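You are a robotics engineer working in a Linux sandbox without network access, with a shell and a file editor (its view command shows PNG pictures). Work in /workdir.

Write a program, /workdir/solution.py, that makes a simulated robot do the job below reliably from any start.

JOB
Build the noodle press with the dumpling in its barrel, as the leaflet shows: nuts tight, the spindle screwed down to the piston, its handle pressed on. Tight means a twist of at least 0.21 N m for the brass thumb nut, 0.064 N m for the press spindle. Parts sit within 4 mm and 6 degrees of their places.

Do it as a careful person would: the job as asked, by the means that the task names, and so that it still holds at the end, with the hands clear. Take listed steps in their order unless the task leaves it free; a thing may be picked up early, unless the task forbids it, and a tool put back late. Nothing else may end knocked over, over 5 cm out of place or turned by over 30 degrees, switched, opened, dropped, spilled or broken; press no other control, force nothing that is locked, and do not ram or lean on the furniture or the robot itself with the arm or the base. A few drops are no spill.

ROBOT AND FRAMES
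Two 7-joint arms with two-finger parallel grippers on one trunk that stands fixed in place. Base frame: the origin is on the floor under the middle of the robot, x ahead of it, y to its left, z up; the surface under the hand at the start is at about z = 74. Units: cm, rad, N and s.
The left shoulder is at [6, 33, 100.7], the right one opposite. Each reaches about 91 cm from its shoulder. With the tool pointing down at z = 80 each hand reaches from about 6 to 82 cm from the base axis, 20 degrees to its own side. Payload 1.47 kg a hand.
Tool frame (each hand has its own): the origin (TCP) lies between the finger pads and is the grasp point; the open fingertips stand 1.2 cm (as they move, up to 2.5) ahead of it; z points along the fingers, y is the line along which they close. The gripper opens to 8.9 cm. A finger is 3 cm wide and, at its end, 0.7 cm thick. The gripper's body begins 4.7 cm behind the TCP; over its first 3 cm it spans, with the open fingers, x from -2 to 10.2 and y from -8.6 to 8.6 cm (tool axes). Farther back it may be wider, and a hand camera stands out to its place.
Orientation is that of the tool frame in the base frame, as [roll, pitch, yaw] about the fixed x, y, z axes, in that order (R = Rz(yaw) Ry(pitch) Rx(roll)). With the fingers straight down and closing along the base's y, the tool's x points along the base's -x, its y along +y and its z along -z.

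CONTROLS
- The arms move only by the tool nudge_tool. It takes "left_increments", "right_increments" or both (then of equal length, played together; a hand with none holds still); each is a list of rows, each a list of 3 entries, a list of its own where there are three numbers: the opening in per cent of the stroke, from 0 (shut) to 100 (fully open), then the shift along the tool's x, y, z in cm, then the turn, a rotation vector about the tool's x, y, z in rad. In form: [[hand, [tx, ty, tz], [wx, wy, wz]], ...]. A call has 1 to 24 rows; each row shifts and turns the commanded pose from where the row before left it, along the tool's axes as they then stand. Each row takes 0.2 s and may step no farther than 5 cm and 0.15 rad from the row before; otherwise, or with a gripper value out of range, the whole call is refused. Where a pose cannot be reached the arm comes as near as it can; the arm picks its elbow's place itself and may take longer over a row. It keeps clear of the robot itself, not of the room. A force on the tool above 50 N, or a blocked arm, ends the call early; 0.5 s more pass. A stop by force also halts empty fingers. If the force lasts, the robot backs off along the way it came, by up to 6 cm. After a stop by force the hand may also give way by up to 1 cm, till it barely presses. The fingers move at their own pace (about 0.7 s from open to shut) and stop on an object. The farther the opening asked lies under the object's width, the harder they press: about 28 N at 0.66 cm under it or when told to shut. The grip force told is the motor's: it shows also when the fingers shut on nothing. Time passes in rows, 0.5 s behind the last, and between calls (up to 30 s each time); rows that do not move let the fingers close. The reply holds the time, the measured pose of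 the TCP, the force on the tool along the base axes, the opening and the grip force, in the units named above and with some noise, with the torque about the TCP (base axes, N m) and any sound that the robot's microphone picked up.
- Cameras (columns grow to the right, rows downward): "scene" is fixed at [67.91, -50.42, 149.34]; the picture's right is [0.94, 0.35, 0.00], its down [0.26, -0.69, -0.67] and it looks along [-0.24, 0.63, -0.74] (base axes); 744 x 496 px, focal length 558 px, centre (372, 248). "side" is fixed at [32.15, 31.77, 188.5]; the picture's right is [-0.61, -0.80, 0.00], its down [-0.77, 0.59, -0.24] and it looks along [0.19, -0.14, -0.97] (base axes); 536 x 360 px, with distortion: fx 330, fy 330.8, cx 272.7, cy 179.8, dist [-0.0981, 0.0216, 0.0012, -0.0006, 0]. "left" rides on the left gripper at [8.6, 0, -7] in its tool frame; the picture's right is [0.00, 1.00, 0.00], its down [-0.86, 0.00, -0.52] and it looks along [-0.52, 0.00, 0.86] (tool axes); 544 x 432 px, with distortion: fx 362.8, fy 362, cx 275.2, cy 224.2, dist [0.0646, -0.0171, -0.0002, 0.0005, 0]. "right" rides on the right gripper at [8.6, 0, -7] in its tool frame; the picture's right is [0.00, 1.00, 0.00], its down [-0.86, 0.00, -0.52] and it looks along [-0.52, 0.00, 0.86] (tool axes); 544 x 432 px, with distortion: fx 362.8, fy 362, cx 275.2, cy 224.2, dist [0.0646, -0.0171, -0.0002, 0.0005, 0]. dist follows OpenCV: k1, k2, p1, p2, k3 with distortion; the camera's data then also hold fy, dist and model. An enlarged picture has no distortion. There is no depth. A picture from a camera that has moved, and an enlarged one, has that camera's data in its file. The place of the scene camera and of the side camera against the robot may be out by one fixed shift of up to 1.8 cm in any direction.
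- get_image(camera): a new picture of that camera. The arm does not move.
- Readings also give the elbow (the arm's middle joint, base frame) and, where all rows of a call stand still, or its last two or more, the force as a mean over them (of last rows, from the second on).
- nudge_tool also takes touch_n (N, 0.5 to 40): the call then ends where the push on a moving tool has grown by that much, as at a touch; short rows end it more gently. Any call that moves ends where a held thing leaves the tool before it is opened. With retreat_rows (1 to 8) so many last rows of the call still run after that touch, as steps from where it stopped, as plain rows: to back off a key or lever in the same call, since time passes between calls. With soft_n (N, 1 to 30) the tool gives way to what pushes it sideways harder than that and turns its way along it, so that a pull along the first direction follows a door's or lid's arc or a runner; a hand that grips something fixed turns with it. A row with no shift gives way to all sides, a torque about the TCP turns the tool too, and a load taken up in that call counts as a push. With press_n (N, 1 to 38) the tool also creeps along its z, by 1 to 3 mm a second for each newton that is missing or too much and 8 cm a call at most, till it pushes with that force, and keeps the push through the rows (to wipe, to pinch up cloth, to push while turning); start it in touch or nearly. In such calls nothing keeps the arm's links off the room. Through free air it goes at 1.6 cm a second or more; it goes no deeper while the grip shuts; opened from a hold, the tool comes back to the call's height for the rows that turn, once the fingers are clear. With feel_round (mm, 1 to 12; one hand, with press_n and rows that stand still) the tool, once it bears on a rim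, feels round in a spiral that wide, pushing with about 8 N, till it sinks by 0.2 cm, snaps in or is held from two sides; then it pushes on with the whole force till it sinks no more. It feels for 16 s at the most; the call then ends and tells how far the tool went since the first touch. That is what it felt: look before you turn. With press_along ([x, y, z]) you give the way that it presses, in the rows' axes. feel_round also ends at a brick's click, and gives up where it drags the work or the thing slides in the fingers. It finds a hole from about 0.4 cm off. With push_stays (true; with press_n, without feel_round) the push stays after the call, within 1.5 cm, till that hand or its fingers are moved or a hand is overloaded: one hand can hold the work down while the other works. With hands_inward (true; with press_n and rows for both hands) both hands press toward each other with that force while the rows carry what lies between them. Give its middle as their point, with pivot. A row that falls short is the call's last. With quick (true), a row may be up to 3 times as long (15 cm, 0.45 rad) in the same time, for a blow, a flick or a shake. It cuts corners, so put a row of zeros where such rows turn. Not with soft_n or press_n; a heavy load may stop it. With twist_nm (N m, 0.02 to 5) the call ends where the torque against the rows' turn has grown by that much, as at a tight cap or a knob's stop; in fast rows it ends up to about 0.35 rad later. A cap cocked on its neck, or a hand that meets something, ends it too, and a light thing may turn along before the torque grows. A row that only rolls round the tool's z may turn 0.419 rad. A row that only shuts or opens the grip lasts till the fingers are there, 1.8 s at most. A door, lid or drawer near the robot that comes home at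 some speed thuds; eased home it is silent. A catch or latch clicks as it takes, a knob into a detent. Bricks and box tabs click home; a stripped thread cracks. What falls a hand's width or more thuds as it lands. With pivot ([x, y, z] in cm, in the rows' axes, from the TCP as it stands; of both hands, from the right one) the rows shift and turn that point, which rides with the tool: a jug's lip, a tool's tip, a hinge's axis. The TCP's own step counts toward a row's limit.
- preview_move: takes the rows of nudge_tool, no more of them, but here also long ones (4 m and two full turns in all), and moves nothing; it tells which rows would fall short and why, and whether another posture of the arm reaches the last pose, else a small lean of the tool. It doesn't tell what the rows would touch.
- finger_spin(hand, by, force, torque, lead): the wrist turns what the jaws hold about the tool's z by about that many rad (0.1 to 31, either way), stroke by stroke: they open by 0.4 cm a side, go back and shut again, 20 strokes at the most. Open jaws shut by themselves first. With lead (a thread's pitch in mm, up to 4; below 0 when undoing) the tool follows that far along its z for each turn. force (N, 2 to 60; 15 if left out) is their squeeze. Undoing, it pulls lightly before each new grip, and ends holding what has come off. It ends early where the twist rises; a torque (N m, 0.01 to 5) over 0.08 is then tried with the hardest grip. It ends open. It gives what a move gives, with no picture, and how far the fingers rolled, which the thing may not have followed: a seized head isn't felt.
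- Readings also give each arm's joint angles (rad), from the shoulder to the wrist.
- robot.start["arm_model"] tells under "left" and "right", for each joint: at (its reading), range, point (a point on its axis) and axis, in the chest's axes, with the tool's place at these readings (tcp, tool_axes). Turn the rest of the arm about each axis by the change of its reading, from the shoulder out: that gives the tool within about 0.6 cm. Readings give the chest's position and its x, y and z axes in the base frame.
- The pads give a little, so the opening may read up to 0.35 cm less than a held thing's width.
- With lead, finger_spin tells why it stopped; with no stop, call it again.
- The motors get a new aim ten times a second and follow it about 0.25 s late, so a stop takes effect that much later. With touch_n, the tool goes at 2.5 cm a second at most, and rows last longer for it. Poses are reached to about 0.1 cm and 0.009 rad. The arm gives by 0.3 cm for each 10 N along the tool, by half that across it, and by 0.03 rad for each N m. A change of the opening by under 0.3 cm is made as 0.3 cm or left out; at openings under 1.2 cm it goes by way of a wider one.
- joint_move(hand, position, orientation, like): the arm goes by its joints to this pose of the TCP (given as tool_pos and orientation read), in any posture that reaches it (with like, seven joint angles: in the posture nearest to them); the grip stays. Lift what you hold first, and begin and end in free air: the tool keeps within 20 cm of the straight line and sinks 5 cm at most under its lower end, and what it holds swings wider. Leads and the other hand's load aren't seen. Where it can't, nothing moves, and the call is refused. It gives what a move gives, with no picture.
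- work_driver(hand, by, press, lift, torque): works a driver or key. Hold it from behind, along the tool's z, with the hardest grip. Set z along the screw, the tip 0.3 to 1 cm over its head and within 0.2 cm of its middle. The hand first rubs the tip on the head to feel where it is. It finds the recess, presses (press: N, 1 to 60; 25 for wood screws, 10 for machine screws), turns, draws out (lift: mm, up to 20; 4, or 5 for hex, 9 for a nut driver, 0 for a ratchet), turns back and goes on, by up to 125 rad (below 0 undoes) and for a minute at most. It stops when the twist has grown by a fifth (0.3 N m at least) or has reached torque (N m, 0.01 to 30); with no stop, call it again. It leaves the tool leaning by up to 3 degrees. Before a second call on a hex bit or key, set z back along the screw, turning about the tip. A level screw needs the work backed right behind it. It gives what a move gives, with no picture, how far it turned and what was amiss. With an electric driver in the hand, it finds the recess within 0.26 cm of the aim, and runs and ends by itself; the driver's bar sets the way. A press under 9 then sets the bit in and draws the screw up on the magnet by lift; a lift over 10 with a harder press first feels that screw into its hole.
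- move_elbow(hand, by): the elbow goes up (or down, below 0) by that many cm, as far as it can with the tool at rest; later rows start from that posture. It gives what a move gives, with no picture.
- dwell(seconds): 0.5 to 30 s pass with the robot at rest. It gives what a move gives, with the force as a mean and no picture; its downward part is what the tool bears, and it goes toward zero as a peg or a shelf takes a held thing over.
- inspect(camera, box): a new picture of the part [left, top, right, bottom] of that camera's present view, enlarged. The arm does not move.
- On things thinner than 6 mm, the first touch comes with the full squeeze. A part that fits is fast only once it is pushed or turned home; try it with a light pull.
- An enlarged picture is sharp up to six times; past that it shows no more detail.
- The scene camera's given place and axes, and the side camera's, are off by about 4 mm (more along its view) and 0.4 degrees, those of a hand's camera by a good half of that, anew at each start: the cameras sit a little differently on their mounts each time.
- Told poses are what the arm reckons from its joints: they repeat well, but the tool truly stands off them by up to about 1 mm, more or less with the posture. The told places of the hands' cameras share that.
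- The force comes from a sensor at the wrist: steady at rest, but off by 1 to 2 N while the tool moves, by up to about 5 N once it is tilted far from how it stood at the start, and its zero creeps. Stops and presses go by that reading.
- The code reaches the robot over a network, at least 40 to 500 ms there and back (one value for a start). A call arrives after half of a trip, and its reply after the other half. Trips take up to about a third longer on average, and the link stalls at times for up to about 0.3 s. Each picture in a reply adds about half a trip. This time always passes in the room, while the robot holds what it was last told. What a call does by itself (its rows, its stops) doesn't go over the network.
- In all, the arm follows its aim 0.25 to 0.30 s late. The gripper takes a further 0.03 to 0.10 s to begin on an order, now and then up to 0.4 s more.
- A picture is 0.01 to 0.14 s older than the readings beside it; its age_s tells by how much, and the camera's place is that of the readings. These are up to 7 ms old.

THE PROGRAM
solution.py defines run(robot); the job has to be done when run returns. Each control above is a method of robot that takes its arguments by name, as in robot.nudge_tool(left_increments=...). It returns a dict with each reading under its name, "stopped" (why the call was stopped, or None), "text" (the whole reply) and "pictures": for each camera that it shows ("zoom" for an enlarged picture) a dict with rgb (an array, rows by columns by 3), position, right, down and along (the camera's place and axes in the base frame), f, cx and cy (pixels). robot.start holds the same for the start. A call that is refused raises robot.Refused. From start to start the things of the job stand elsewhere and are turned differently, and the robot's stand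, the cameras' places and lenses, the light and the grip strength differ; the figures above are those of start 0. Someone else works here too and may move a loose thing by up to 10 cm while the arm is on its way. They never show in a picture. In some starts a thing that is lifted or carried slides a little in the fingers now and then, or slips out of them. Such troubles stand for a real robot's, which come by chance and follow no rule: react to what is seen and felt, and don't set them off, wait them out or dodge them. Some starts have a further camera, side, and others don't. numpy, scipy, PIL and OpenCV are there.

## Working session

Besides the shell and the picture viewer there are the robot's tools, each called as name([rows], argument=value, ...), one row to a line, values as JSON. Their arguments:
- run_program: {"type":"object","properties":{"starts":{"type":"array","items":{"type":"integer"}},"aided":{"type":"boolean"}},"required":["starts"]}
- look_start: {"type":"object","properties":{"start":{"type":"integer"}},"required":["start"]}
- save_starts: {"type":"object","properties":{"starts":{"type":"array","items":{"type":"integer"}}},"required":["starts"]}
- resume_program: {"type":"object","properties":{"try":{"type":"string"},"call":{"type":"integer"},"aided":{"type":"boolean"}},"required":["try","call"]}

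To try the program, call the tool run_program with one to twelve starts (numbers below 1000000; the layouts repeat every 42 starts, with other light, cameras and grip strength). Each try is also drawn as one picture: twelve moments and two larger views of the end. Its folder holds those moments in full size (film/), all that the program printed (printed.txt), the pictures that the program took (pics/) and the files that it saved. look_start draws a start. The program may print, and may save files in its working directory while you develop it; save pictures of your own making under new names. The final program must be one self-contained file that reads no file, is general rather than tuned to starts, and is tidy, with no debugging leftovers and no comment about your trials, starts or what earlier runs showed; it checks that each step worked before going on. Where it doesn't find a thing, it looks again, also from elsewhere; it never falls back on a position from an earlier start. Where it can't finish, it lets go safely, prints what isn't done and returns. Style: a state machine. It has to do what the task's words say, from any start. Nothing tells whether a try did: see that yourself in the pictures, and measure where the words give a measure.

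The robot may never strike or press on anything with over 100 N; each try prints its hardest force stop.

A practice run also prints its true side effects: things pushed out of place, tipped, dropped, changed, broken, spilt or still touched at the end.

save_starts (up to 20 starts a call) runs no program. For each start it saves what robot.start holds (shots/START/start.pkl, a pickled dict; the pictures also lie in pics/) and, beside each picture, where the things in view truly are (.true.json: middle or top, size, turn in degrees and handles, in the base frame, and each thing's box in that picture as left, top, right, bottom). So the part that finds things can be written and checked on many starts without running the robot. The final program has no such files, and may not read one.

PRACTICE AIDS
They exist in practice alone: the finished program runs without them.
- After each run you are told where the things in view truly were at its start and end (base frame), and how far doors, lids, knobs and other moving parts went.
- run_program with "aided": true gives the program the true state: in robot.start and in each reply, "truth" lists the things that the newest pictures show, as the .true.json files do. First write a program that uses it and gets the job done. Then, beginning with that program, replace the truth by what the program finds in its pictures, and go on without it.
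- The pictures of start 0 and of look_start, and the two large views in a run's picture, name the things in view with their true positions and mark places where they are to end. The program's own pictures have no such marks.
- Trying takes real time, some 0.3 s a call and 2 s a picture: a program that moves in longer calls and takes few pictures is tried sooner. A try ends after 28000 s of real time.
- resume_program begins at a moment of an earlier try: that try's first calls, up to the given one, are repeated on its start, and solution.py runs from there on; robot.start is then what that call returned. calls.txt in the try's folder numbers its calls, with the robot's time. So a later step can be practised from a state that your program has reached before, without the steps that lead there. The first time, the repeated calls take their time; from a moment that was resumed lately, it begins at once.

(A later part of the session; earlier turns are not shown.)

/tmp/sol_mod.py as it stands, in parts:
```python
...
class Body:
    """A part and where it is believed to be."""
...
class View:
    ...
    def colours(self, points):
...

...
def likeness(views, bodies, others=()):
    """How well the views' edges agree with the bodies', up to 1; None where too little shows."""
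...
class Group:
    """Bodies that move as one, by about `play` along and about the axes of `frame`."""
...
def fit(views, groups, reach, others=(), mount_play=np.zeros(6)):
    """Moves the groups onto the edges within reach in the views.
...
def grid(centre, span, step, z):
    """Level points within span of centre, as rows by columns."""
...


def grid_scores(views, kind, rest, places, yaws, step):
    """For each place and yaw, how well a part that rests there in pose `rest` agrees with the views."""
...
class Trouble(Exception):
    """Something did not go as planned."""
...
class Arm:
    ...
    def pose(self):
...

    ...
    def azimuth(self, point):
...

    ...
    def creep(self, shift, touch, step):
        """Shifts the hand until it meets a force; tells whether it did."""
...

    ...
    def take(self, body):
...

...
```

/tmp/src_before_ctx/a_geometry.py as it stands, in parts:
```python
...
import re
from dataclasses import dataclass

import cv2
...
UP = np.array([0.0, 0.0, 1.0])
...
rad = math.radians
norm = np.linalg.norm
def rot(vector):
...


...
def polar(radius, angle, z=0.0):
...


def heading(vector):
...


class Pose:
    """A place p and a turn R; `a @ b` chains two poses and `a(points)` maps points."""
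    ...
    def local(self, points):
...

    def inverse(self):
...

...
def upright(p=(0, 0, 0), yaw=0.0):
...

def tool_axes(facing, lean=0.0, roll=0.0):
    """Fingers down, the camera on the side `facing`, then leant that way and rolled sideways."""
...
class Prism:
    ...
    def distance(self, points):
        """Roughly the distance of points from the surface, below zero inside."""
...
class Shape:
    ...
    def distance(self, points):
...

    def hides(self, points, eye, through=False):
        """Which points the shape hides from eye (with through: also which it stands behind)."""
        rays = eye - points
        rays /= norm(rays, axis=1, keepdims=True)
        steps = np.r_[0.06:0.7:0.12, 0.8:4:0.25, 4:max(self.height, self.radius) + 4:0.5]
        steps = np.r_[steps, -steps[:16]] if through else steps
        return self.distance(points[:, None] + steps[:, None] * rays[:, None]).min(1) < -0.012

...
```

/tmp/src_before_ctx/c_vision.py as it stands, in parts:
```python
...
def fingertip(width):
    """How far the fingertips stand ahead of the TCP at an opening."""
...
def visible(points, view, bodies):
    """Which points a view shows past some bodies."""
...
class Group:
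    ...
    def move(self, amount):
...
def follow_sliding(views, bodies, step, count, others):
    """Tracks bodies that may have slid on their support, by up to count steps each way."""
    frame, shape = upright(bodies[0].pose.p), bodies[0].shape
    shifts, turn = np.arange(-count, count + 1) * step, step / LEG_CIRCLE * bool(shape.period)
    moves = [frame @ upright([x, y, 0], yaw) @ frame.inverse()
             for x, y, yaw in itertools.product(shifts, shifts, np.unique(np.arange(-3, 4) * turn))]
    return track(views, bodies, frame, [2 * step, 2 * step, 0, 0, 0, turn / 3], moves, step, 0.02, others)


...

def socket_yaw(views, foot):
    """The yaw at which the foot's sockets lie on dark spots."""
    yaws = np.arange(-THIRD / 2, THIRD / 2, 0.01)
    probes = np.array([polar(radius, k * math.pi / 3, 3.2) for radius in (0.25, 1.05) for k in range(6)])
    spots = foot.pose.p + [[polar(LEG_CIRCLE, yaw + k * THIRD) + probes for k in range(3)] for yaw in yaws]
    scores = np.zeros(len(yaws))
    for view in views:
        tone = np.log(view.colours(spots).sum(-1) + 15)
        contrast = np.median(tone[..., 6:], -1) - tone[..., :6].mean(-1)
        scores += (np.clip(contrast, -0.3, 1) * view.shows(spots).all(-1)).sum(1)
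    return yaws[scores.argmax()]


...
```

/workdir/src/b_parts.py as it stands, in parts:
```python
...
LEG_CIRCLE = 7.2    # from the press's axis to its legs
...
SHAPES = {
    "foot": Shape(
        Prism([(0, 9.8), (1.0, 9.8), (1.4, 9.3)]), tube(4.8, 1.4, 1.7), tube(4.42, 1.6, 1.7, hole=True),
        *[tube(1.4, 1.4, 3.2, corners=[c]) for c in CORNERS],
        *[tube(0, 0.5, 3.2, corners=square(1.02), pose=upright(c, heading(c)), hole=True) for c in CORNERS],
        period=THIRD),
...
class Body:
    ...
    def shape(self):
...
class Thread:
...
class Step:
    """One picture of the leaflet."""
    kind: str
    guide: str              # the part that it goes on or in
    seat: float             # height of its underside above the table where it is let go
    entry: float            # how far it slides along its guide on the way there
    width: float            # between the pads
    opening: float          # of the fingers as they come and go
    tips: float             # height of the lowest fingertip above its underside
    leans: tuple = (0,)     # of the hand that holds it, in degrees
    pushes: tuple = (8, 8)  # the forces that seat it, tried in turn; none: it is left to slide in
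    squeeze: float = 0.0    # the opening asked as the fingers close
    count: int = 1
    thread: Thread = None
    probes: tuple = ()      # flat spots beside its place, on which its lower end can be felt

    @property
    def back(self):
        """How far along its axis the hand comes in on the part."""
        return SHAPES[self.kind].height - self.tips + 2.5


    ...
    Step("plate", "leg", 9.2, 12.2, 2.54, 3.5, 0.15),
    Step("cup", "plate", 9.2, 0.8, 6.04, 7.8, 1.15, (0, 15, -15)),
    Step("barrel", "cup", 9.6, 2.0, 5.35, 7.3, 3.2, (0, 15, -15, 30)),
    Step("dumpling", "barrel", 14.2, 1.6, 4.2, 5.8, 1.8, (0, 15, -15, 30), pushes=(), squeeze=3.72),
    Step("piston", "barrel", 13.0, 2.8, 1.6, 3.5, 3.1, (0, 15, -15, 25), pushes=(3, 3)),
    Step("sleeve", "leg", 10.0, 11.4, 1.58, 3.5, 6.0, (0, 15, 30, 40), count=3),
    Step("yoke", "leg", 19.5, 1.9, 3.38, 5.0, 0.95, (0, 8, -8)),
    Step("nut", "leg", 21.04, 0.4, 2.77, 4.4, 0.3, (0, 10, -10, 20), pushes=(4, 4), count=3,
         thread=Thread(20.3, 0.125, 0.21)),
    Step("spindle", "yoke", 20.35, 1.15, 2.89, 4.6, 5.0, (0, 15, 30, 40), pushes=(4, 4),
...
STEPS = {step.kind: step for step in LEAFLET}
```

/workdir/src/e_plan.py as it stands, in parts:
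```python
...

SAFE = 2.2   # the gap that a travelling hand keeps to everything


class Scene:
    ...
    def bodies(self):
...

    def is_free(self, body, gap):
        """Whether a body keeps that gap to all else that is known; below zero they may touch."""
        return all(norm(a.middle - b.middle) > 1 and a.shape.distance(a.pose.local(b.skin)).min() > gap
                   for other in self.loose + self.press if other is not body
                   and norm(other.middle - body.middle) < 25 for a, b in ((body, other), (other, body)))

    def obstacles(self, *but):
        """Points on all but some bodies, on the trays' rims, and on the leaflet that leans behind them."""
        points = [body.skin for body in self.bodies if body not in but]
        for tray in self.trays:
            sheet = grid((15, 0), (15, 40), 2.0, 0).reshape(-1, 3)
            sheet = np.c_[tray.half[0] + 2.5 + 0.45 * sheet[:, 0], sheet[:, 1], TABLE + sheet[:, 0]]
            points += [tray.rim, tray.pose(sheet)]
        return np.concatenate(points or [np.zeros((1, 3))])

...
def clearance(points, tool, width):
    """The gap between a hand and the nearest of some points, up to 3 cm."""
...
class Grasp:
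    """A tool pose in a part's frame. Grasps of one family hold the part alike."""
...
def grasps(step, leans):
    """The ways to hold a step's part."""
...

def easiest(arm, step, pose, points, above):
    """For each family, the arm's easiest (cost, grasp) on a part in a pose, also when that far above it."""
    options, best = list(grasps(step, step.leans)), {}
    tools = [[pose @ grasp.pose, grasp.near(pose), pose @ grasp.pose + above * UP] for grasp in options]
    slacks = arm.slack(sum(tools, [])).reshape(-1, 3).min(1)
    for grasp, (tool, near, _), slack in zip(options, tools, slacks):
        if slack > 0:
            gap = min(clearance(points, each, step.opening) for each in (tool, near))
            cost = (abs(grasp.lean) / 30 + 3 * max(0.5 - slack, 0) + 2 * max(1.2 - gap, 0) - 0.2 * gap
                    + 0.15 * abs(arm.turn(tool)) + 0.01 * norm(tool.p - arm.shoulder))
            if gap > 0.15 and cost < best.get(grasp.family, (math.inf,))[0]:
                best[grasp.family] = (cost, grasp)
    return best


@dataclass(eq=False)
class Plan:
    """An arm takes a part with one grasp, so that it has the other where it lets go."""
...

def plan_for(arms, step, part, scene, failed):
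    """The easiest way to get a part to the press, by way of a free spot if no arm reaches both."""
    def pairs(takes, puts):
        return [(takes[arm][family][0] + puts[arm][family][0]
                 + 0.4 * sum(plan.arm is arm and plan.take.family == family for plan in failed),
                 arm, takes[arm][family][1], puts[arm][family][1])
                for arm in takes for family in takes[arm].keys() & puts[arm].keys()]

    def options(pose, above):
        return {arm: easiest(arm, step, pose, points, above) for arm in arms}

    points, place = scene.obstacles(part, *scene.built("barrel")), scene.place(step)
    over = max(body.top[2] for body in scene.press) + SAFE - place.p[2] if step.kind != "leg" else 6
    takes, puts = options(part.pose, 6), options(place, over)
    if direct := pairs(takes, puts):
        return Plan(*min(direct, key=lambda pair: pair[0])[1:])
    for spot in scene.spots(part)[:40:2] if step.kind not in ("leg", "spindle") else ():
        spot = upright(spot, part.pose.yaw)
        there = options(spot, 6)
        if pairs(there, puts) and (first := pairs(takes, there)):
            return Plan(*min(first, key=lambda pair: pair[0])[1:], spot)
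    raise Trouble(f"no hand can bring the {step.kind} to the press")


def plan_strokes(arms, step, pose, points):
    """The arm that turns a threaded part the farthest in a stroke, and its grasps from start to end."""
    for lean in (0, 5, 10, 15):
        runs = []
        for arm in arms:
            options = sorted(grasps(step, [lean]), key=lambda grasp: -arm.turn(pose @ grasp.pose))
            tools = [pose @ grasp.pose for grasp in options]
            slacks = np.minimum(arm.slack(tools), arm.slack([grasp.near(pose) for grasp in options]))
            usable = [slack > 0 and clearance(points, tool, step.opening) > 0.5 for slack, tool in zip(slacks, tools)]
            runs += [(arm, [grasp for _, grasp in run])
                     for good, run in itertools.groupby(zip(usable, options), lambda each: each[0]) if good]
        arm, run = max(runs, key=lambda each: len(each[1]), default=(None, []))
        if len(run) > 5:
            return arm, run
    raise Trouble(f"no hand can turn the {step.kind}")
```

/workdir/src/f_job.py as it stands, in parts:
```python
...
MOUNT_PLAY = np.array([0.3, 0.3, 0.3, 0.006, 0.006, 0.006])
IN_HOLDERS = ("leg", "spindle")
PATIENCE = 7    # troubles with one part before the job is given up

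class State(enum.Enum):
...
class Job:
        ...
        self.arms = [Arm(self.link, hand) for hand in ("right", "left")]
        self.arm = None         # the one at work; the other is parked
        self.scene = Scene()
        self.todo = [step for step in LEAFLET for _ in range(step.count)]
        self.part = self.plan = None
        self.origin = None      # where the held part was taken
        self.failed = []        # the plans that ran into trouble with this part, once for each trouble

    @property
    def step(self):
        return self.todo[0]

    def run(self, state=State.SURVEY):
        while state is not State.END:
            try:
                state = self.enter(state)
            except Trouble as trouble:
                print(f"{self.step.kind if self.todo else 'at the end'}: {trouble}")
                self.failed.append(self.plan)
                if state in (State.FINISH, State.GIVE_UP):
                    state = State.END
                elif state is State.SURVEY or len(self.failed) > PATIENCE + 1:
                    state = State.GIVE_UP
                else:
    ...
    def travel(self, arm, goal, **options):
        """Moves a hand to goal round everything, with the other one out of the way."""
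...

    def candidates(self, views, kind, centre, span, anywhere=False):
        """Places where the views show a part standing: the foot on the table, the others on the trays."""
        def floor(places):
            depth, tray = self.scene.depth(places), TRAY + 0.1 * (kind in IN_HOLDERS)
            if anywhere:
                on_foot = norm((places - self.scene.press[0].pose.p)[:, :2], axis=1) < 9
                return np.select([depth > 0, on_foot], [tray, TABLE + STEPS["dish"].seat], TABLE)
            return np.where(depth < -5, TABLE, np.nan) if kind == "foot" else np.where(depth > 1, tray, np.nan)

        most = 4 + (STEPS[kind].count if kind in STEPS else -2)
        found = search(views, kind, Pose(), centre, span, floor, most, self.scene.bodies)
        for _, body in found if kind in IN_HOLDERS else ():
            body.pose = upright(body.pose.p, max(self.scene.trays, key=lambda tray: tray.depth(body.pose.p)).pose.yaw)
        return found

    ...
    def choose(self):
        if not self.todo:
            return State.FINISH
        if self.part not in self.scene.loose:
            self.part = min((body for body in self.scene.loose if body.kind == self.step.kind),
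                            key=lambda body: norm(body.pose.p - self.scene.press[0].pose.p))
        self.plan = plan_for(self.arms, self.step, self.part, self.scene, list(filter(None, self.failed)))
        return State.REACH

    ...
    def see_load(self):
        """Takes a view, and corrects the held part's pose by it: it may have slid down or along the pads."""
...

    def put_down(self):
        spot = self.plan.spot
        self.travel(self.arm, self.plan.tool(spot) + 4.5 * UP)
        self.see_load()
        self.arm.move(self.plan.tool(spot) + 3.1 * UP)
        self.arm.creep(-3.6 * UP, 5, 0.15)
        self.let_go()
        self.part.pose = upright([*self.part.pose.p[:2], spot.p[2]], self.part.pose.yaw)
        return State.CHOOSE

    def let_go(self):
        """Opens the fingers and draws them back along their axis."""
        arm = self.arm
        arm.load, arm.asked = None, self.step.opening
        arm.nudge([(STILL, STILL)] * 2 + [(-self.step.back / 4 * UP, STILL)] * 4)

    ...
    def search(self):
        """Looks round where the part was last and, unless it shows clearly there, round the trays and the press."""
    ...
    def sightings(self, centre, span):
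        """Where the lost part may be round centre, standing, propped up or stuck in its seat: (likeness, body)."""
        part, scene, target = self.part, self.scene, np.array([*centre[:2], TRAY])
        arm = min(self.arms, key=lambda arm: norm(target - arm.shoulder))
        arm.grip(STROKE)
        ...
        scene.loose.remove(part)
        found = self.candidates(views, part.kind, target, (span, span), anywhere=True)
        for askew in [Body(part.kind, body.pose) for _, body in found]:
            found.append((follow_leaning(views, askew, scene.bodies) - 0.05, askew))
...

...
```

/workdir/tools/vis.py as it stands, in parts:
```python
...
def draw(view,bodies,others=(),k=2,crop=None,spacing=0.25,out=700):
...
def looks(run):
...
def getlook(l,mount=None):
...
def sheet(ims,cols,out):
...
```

View /workdir/v/a.png

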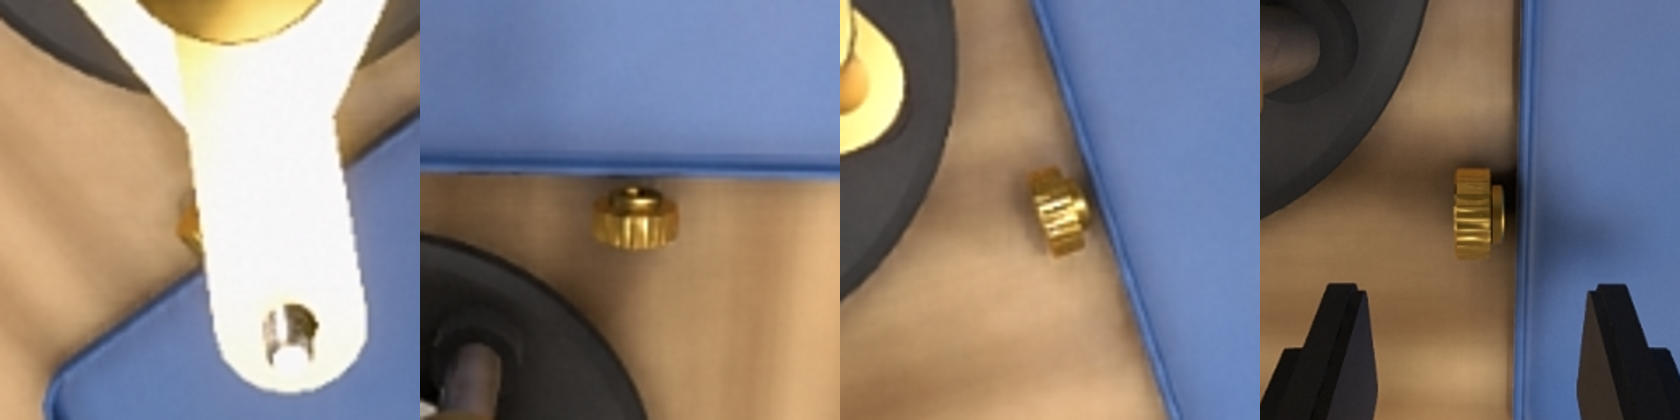

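```bash
cd /workdir; cp -r src /tmp/src_047; python3 - <<'E'
def edit(p):
    global s,path
    path=p; s=open(p).read()
def save(): open(path,'w').write(s)
def rep(a,b):
    global s
    assert s.count(a)==1,(s.count(a),a)
    s=s.replace(a,b)
def between(a,b,new):
    global s
    i=s.index(a); j=s.index(b,i); s=s[:i]+new+s[j:]

edit('src/a_geometry.py')
rep('''    def hides(self, points, eye, through=False):''','''    def resting(self, tilt):
        """The pose in which the shape lies on the floor over the origin, tipped that far about its y axis."""
        R = rot([0, tilt, 0])
        return Pose([-(R @ self.middle)[0], 0, -(self.skin @ R[2]).min()], R)

    def hides(self, points, eye, through=False):''')
save()

edit('src/b_parts.py')
rep('''    @property
    def skin(self):
        return self.pose(self.shape.skin)
''','''    @property
    def skin(self):
        return self.pose(self.shape.skin)

    @property
    def is_toppled(self):
        return self.pose.tilt > 0.8
''')
rep('''    probes: tuple = ()      # flat spots beside its place, on which its lower end can be felt
''','''    probes: tuple = ()      # flat spots beside its place, on which its lower end can be felt
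    falls: tuple = ()       # the tilts, in degrees, at which it may lie after a fall
''')
rep('7.8, 1.15, (0, 15, -15)),','7.8, 1.15, (0, 15, -15), falls=(109, 180)),')
rep('7.3, 3.2, (0, 15, -15, 30)),','7.3, 3.2, (0, 15, -15, 30), falls=(90,)),')
rep('pushes=(), squeeze=3.72),','pushes=(), squeeze=3.72,\n         falls=(90,)),')
rep('(0, 15, -15, 25), pushes=(3, 3)),','(0, 15, -15, 25), pushes=(3, 3), falls=(111,)),')
rep('6.0, (0, 15, 30, 40), count=3),','6.0, (0, 15, 30, 40), count=3, falls=(90,)),')
rep('thread=Thread(20.3, 0.125, 0.21)),','thread=Thread(20.3, 0.125, 0.21), falls=(90, 180)),')
save()

edit('src/c_vision.py')
rep('''    frame, shape = upright(bodies[0].pose.p), bodies[0].shape
    shifts, turn = np.arange(-count, count + 1) * step, step / LEG_CIRCLE * bool(shape.period)
''','''    frame, has_yaw = upright(bodies[0].pose.p), bool(bodies[0].shape.period or bodies[0].is_toppled)
    shifts, turn = np.arange(-count, count + 1) * step, step / LEG_CIRCLE * has_yaw
''')
save()

edit('src/e_plan.py')
between('    def is_free(self, body, gap):','    def obstacles(self','''    def is_free(self, body, gap):
        """Whether a body keeps that gap to all else that is known; below zero they may touch."""
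        others = self.loose + self.press + ([] if body.kind in (*IN_HOLDERS, "sleeve") else self.holders)
        return all(norm(a.middle - b.middle) > 1 and a.shape.distance(a.pose.local(b.skin)).min() > gap
                   for other in others if other is not body
                   and norm(other.middle - body.middle) < 25 for a, b in ((body, other), (other, body)))

''')
rep('''SAFE = 2.2   # the gap that a travelling hand keeps to everything
''','''SAFE = 2.2   # the gap that a travelling hand keeps to everything
IN_HOLDERS = ("leg", "spindle")
''')
between('def easiest(','@dataclass(eq=False)\nclass Plan','''def side_grasp(step, lying, facing, lean):
    """A tool pose on the sides of a part that lies on the floor, with the fingertips just clear of that."""
    height, R = SHAPES[step.kind].height, tool_axes(rad(facing), rad(lean))
    grip, cos, sin = lying((step.tips + height) / 2 * UP), -R[2, 2], abs(R[2, 0]) + 1e-9
    depth = min((height - step.tips) / 2, 1.5, (grip[2] - 0.2) / (cos + sin))
    aside = max(0, 1.5 - (grip[2] - 0.2 - depth * cos) / sin)
    return lying.inverse() @ Pose(grip + R @ [math.copysign(aside, lean), 0, depth - fingertip(step.width)], R)


def efforts(arm, step, tools, points, above):
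    """How hard it is for an arm to come in to tool poses and to rise that far; infinite where it cannot."""
    ways, costs = [[tool, tool @ Pose(-step.back * UP), tool + above * UP] for tool in tools], []
    for (tool, near, _), slack in zip(ways, arm.slack(sum(ways, [])).reshape(-1, 3).min(1)):
        gap = min(clearance(points, each, step.opening) for each in (tool, near)) if slack > 0 else 0
        cost = (3 * max(0.5 - slack, 0) + 2 * max(1.2 - gap, 0) - 0.2 * gap
                + 0.15 * abs(arm.turn(tool)) + 0.01 * norm(tool.p - arm.shoulder))
        costs.append(cost if gap > 0.15 else math.inf)
    return np.array(costs)


def easiest(arm, step, pose, points, above):
    """For each family, the arm's easiest (cost, grasp) on a part in a pose, also when that far above it."""
    options, best = list(grasps(step, step.leans)), {}
    for grasp, cost in zip(options, efforts(arm, step, [pose @ grasp.pose for grasp in options], points, above)):
        cost += abs(grasp.lean) / 30
        if cost < best.get(grasp.family, (math.inf,))[0]:
            best[grasp.family] = (cost, grasp)
    return best


''')
rep('''def plan_for(arms, step, part, scene, failed):''','''def bad_luck(failed, arm, family):
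    """The cost of trying again what has failed."""
    return 0.4 * sum(plan.arm is arm and plan.take.family == family for plan in failed)


def plan_for(arms, step, part, scene, failed):''')
rep('''        return [(takes[arm][family][0] + puts[arm][family][0]
                 + 0.4 * sum(plan.arm is arm and plan.take.family == family for plan in failed),
''','''        return [(takes[arm][family][0] + puts[arm][family][0] + bad_luck(failed, arm, family),
''')
rep('if step.kind not in ("leg", "spindle") else ():','if step.kind not in IN_HOLDERS else ():')
rep('''def plan_strokes(''','''def plan_righting(arms, step, part, scene, failed):
    """The easiest way to put a toppled part down a quarter turn nearer to upright, else to lay it handier."""
    tilt, points, best = part.pose.tilt, scene.obstacles(part), (math.inf, None)
    lying, places = part.shape.resting(tilt), scene.spots(part)
    part.pose = Pose(part.pose.p, rot(heading(part.pose.R[:, 2]) * UP) @ lying.R)
    around = np.arange(12) * math.pi / 6
    stands = [upright(place, yaw) for place in places[::len(places) // 12 + 1] for yaw in around]
    ways = [(0, -35, 90), (180, 55, 90), *itertools.product((0, 180), (0, 20, -20, 40), [0])]
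    for arm, (facing, lean, turn) in itertools.product(arms, ways) if stands else ():
        put = Grasp(side_grasp(step, lying, facing, lean), lean, 0.0, (facing, lean), step.back)
        takes = [replace(put, pose=upright(yaw=spin) @ put.pose, facing=spin)
                 for spin in (around if tilt > 2.8 else [0.0])]
        taking = efforts(arm, step, [part.pose @ take.pose for take in takes], points, 6)
        cost = taking.min() + bad_luck(failed, arm, put.family) + 5 * (not turn)
        if cost < best[0]:
            spots = [stand @ part.shape.resting(tilt - rad(turn)) for stand in stands]
            putting = efforts(arm, step, [spot @ put.pose for spot in spots], points, 6)
            putting += [1 + spot.R[:, 2] @ polar(1, arm.azimuth(spot.p)) for spot in spots]
            if cost + putting.min() < best[0]:
                best = (cost + putting.min(), Plan(arm, takes[taking.argmin()], put, spots[putting.argmin()]))
    if not best[1]:
        raise Trouble(f"no hand can stand the {step.kind} up again")
    return best[1]


def plan_strokes(''')
save()

edit('src/a_geometry.py')
rep('from dataclasses import dataclass\n','from dataclasses import dataclass, replace\n')
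save()

edit('src/f_job.py')
rep('IN_HOLDERS = ("leg", "spindle")\n','')
rep('def candidates(self, views, kind, centre, span, anywhere=False):','def candidates(self, views, kind, centre, span, anywhere=False, tilt=0):')
rep('found = search(views, kind, Pose(), centre, span, floor, most, self.scene.bodies)','found = search(views, kind, SHAPES[kind].resting(rad(tilt)), centre, span, floor, most, self.scene.bodies)')
rep('''        self.plan = plan_for(self.arms, self.step, self.part, self.scene, list(filter(None, self.failed)))
''','''        planner = plan_righting if self.part.is_toppled else plan_for
        self.plan = planner(self.arms, self.step, self.part, self.scene, list(filter(None, self.failed)))
''')
rep('''        self.part.pose = upright([*self.part.pose.p[:2], spot.p[2]], self.part.pose.yaw)
        return State.CHOOSE
''','''        if not self.part.is_toppled:
            self.part.pose = upright([*self.part.pose.p[:2], self.part.skin[:, 2].min()], self.part.pose.yaw)
        self.part.pose = self.part.pose + (spot(self.part.shape.skin)[:, 2].min() - self.part.skin[:, 2].min()) * UP
        self.failed.append(None)
        return State.CHOOSE if len(self.failed) <= PATIENCE else State.GIVE_UP
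''')
rep('''        found = self.candidates(views, part.kind, target, (span, span), anywhere=True)
''','''        found = [each for tilt in (0, *self.step.falls)
                 for each in self.candidates(views, part.kind, target, (span, span), True, tilt)]
''')
save()
E
python3 - <<'E'
p='/workdir/src/f_job.py'; s=open(p).read()
a=s.index('    def put_down(self):'); b=s.index('    def let_go(self):')
s=s[:a]+'''    def put_down(self):
        arm, part, spot = self.arm, self.part, self.plan.spot
        self.travel(arm, self.plan.tool(spot) + 4.5 * UP)
        self.see_load()
        arm.move(self.plan.tool(spot) + 3.1 * UP)
        arm.creep(-3.6 * UP, 5, 0.15)
        self.let_go()
        if not part.is_toppled:
            part.pose = upright(part.pose.p, part.pose.yaw)
        part.pose = part.pose + (spot(part.shape.skin)[:, 2].min() - part.skin[:, 2].min()) * UP
        self.failed.append(None)
        return State.CHOOSE if len(self.failed) <= PATIENCE else State.GIVE_UP

'''+s[b:]
open(p,'w').write(s)
E
cat > /tmp/s84.py <<'E'
import sys; sys.path.insert(0,'/workdir/tools')
from vis import *
L=looks('047_start84')
for ns in ((421,423,425),(432,434,436),(403,405,407)):
    V=[getlook(L[n])[2] for n in ns]; job,arm,v=getlook(L[ns[-1]])
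    job.todo=[STEPS[s.kind] for s in job.todo]
    job.look_round=lambda *a:V
    for a in job.arms: a.grip=lambda w:None
    t=time.time(); f=job.sightings(job.part.pose.p,16); print(ns,time.time()-t)
    for s,b in sorted(f,key=lambda e:-e[0])[:5]: print('  ',round(s,2),b.middle,b.pose.R[:,2])
E
python3 /tmp/s84.py
```

```text
(421, 423, 425) 11.272327184677124
   0.53 [52.518 14.224 74.69 ] [0. 0. 1.]
   0.49 [52.514 14.219 74.819] [ 0.005 -0.001  1.   ]
   0.46 [52.503 14.177 74.69 ] [ 0.  0. -1.]
   0.44 [52.51  14.199 74.894] [-0.011 -0.001 -1.   ]
   0.34 [55.539 14.277 74.69 ] [0. 0. 1.]
(432, 434, 436) 12.036839485168457
   0.33 [55.376 14.693 74.69 ] [ 0.  0. -1.]
   0.31 [55.304 14.698 74.747] [-0.001 -0.     1.   ]
   0.3 [55.754 14.883 75.336] [-0.88   0.475  0.   ]
   0.29 [55.38  14.702 74.69 ] [0. 0. 1.]
   0.27 [65.323 14.637 74.69 ] [0. 0. 1.]
(403, 405, 407) 12.950481414794922
   0.86 [50.755  3.25  75.09 ] [0. 0. 1.]
   0.81 [50.741  3.252 74.984] [-0.001 -0.004  1.   ]
   0.66 [50.775  3.254 75.09 ] [ 0.  0. -1.]
   0.64 [50.74   3.243 75.374] [-0.004  0.01  -1.   ]
   0.44 [50.671  3.68  75.819] [ 0.256 -0.899  0.355]
```

```bash
cd /workdir; cat > /tmp/s84.py <<'E'
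import sys; sys.path.insert(0,'/workdir/tools')
from vis import *
L=looks('047_start84'); ims=[]
for ns in ((421,423,425),(432,434,436)):
    V=[getlook(L[n])[2] for n in ns]; job,arm,v=getlook(L[ns[-1]]); sc=job.scene; sc.loose.remove(job.part)
    rest=SHAPES['nut'].resting(rad(90))
    best=[]
    for x in np.arange(52.1,53,0.2):
      for y in np.arange(13.8,15,0.2):
        b=Body('nut',upright([x,y,74],rad(90))@rest); fit(V,[Group([b],[.5,.5,0,0,0,.1])],0.3,sc.bodies); best.append((likeness(V,[b],sc.bodies),b))
    s,b=max(best,key=lambda e:e[0]); print(s,b.middle,b.pose.R[:,2],[likeness([v],[b],sc.bodies) for v in V], sc.depth(b.middle))
    ims+=[draw(v,[b],[],crop=1,out=330) for v in V]
    pl=grid(b.middle,(0.8,0.8),0.4,74).reshape(-1,3); yaws=np.arange(0,6.28,0.2)
    g=grid_scores(V,'nut',rest,pl,yaws,0.4); print(g.max(),pl[g.max(1).argmax()],yaws[g.max(0).argmax()])
    for s,b in job.candidates(V,'nut',[53,16],(16,16),True,90): print('  ',round(s,2),b.middle,b.pose.R[:,2])
sheet(ims,3,'/workdir/v/a.png')
E
python3 /tmp/s84.py
```

```text
0.44809608270100937 [52.53  14.084 75.336] [-0.008  1.     0.   ] [None, 0.42511192803545816, 0.4710802373665606] -0.9842288143095885
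0.14370853885817844 [51.73  14.084 74.   ] 0.0
   0.07 [41.335  4.148 75.336] [ 0.113 -0.994  0.   ]
   0.0 [56.985 22.558 76.736] [ 0.998 -0.062  0.   ]
   0.07 [41.188  6.022 75.336] [ 0.029 -1.     0.   ]
   0.11 [41.336  1.593 75.336] [ 0.126 -0.992  0.   ]
   0.17 [44.152 11.912 75.736] [-0.823  0.567  0.   ]
   0.01 [41.392  8.543 75.336] [ 0.042 -0.999  0.   ]
   -0.12 [60.289 20.435 76.736] [ 0.789 -0.614  0.   ]
0.36363380865710154 [52.535 14.062 75.336] [-0.009  1.     0.   ] [None, 0.3851062007587274, 0.34216141655547566] -0.9617323636989212
0.10665190908867253 [53.335 14.062 74.   ] 3.2
   0.18 [44.006 11.594 75.736] [-0.825  0.566  0.   ]
   0.08 [41.118  3.087 75.336] [-0.054 -0.999  0.   ]
   0.07 [39.152 23.021 75.336] [-0.036 -0.999  0.   ]
   0.07 [38.639 15.782 75.336] [-0.253 -0.967  0.   ]
   -0.04 [38.834 12.973 75.336] [-0.135 -0.991  0.   ]
   0.18 [54.841 30.091 76.736] [-0.224 -0.975  0.   ]
   0.24 [55.872 14.798 75.336] [-0.872  0.489  0.   ]
```

View /workdir/v/a.png

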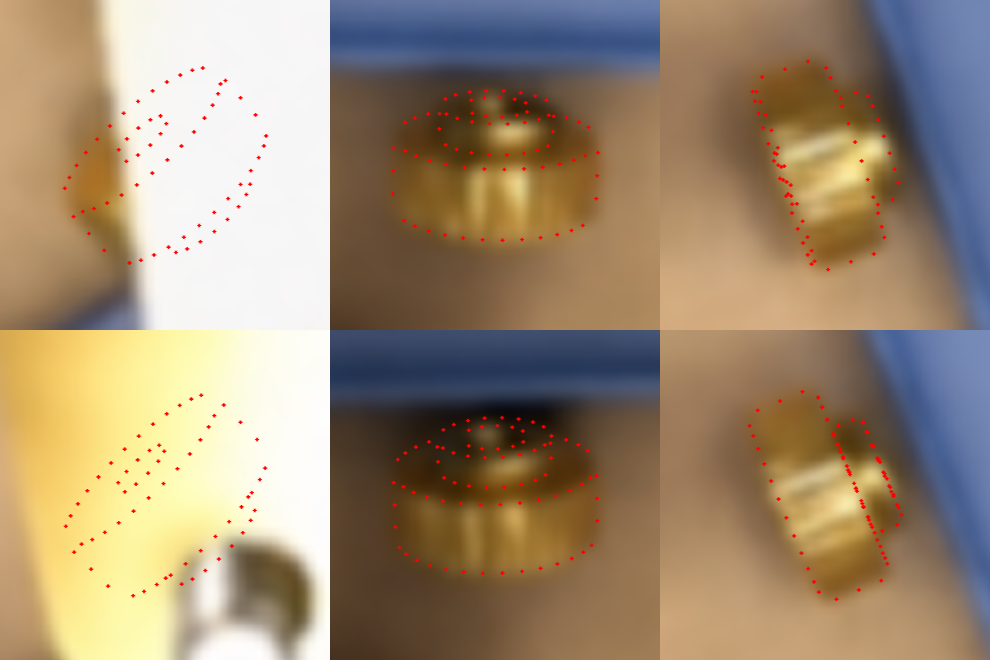

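```bash
cd /workdir; cat > /tmp/s84.py <<'E'
import sys; sys.path.insert(0,'/workdir/tools')
from vis import *
L=looks('047_start84'); ims=[]
job,arm,v=getlook(L[428]); sc=job.scene; sc.loose.remove(job.part); V=[v]
for tilt in (0,90,180):
    f=job.candidates(V,'nut',[52.5,14.2],(3,3),True,tilt)
    for s,b in sorted(f,key=lambda e:-e[0])[:2]: print(tilt,'  ',round(s,2),b.middle,b.pose.R[:,2])
    ims.append(draw(v,[max(f,key=lambda e:e[0])[1]],[],crop=1,out=330))
b=Body('nut',upright([52.53,14.08,74],rad(90))@SHAPES['nut'].resting(rad(90))); fit(V,[Group([b],[.5,.5,0,0,0,.1])],0.4,sc.bodies); print(likeness(V,[b],sc.bodies),b.middle); ims.append(draw(v,[b],[],crop=1,out=330))
sheet(ims,4,'/workdir/v/a.png')
# colours
for n in (423,425,434,436):
    v=getlook(L[n])[2]; print(v.colours(np.array([[52.5,14.3,75.8],[48,15.5,74],[45,17,74],[55,16,74],[50,8,74.4]])).round())
E
python3 /tmp/s84.py; python3 - <<'E'
import sys; sys.path.insert(0,'/workdir/tools')
from vis import *
ims=[Image.open(glob.glob(f'/workdir/runs/047_start{n}/pics/*left.png').__iter__().__next__() if 0 else sorted(glob.glob(f'/workdir/runs/047_start{n}/pics/*left.png'))[1]).convert('RGB').resize((272,216)) for n in range(84,96)]
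sheet(ims,6,'/workdir/v/b.png')
E
```

```text
0    0.35 [52.927 14.248 74.69 ] [0. 0. 1.]
0    0.27 [55.829 14.386 74.69 ] [0. 0. 1.]
90    0.54 [52.623 13.989 75.336] [-0.01  1.    0.  ]
90    0.19 [49.982 13.55  75.336] [-0.095  0.995  0.   ]
180    0.35 [52.932 14.035 74.69 ] [ 0.  0. -1.]
180    0.19 [55.951 14.363 74.69 ] [ 0.  0. -1.]
0.534144279292855 [52.62  13.99  75.336]
[[183. 145.  69.]
 [175. 134.  91.]
 [203. 159. 108.]
 [113.  85.  58.]
 [125. 147. 193.]]
[[203. 172. 101.]
 [194. 154. 115.]
 [199. 157. 110.]
 [170. 137. 100.]
 [111. 137. 186.]]
[[153. 116.  51.]
 [146. 109.  73.]
 [175. 137.  91.]
 [ 93.  69.  45.]
 [110. 130. 174.]]
[[208. 176. 112.]
 [177. 138.  99.]
 [183. 143.  96.]
 [172. 137. 100.]
 [116. 141. 190.]]
```

View /workdir/v/a.png

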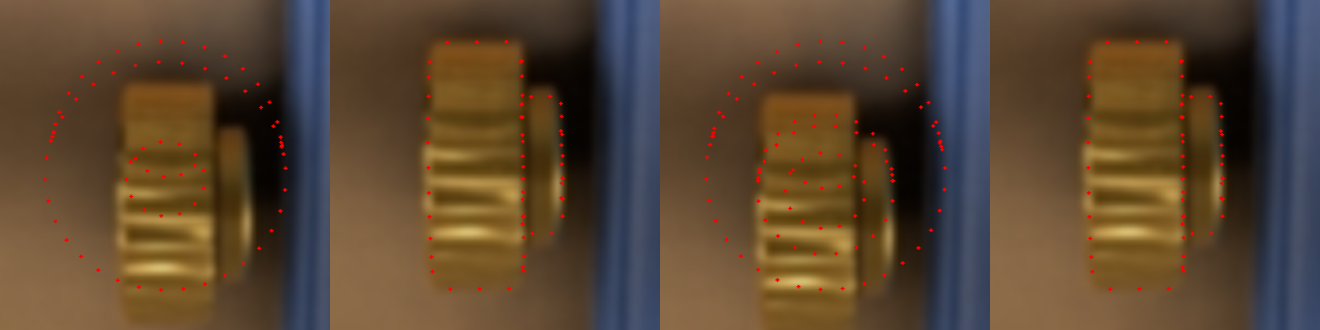

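View /workdir/v/b.png

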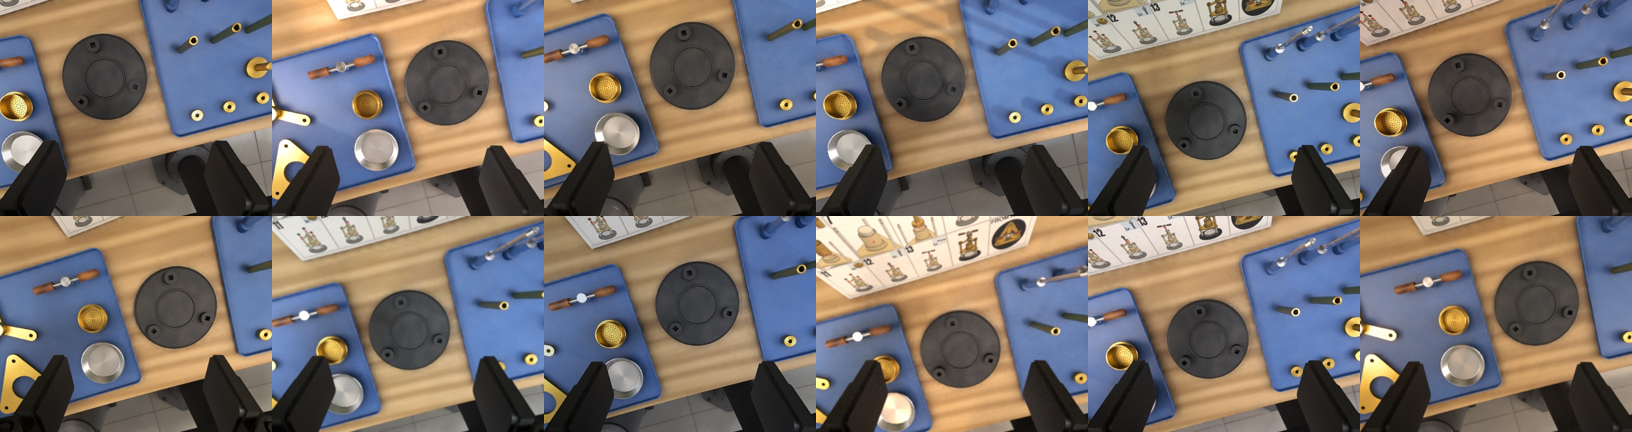

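```bash
cd /workdir; cat > tools/ed.py <<'E'
s=path=None
def edit(p):
    global s,path
    if path: save()
    path='/workdir/src/'+p; s=open(path).read()
def save(): open(path,'w').write(s)
def rep(a,b):
    global s
    assert s.count(a)==1,(s.count(a),a)
    s=s.replace(a,b)
def between(a,b,new):
    global s
    assert s.count(a)==1,(s.count(a),a)
    i=s.index(a); j=s.index(b,i); s=s[:i]+new+s[j:]
E
PYTHONPATH=tools python3 - <<'E'
from ed import *
edit('c_vision.py')
rep('''def socket_yaw(''','''def brassiness(views, places, others):
    """How much yellower than the wood a grid of places looks in every view that shows them past the others."""
    least = np.full(places.shape[:2], np.inf)
    for view in views:
        red, green, blue = np.moveaxis(np.log(view.colours(places) + 10), -1, 0)
        shown = visible(places.reshape(-1, 3), view, others).reshape(least.shape)
        tint, wood = 2 * green - red - blue, shown & (red > blue + 0.2)
        if wood.any():
            tint = cv2.blur(shown * np.clip(tint - np.median(tint[wood]), 0, 0.4), (4, 4))
            least = np.where(shown, np.minimum(least, tint), least)
    return np.nan_to_num(least, posinf=0)


def socket_yaw(''')
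save()
E
cat > /tmp/s84.py <<'E'
import sys; sys.path.insert(0,'/workdir/tools')
from vis import *
ims=[]
for run,ns in (('047_start84',(421,423,425)),('047_start84',(432,434,436)),('047_start84',(403,405,407)),('047_start84',(455,457,459)),('047_start89',None),('047_start86',None)):
    L=looks(run)
    if not ns: ns=[n for n in L if L[n]['state']=='SEARCH'][-3:]
    V=[getlook(L[n])[2] for n in ns]; job,arm,v=getlook(L[ns[-1]]); sc=job.scene; sc.loose.remove(job.part)
    P=grid(job.part.pose.p,(20,20),0.4,75.2); t=time.time(); B=brassiness(V,P,sc.bodies); t=time.time()-t
    ims.append(Image.fromarray((np.clip(B[::-1,::-1]/0.3,0,1)*255).astype(np.uint8)).resize((303,303)).convert('RGB'))
    out=[]
    for k in range(4):
        i=np.unravel_index(B.argmax(),B.shape); out.append((round(float(B[i]),2),P[i][:2].round(1).tolist())); B[norm(P-P[i],axis=-1)<3]=0
    print(run,ns,job.part.kind,round(t,1),out)
sheet(ims,6,'/workdir/v/a.png')
E
python3 /tmp/s84.py
```

```text
047_start84 (421, 423, 425) nut 0.2 [(0.23, [52.8, 14.3]), (0.07, [70.0, 36.7]), (0.05, [72.8, 25.5]), (0.04, [74.0, 29.9])]
047_start84 (432, 434, 436) nut 0.1 [(0.24, [52.7, 14.4]), (0.09, [73.1, 25.6]), (0.04, [71.9, 22.8]), (0.03, [73.1, 31.6])]
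047_start84 (403, 405, 407) nut 0.1 [(0.24, [51.2, 3.7]), (0.03, [67.2, 15.3]), (0.03, [44.8, 18.1]), (0.02, [40.8, 0.9])]
047_start84 (455, 457, 459) nut 0.1 [(0.27, [52.7, 14.4]), (0.04, [41.1, 33.2]), (0.03, [41.5, 30.0]), (0.03, [71.1, 32.4])]
047_start89 [379, 381, 383] nut 0.1 [(0.28, [49.9, -4.8]), (0.03, [42.3, -8.8]), (0.02, [39.9, 17.6]), (0.02, [36.7, 18.8])]
047_start86 [412, 414, 416] nut 0.1 [(0.23, [46.9, -11.0]), (0.09, [46.9, -18.2]), (0.05, [44.9, 8.2]), (0.04, [40.9, 5.0])]
```

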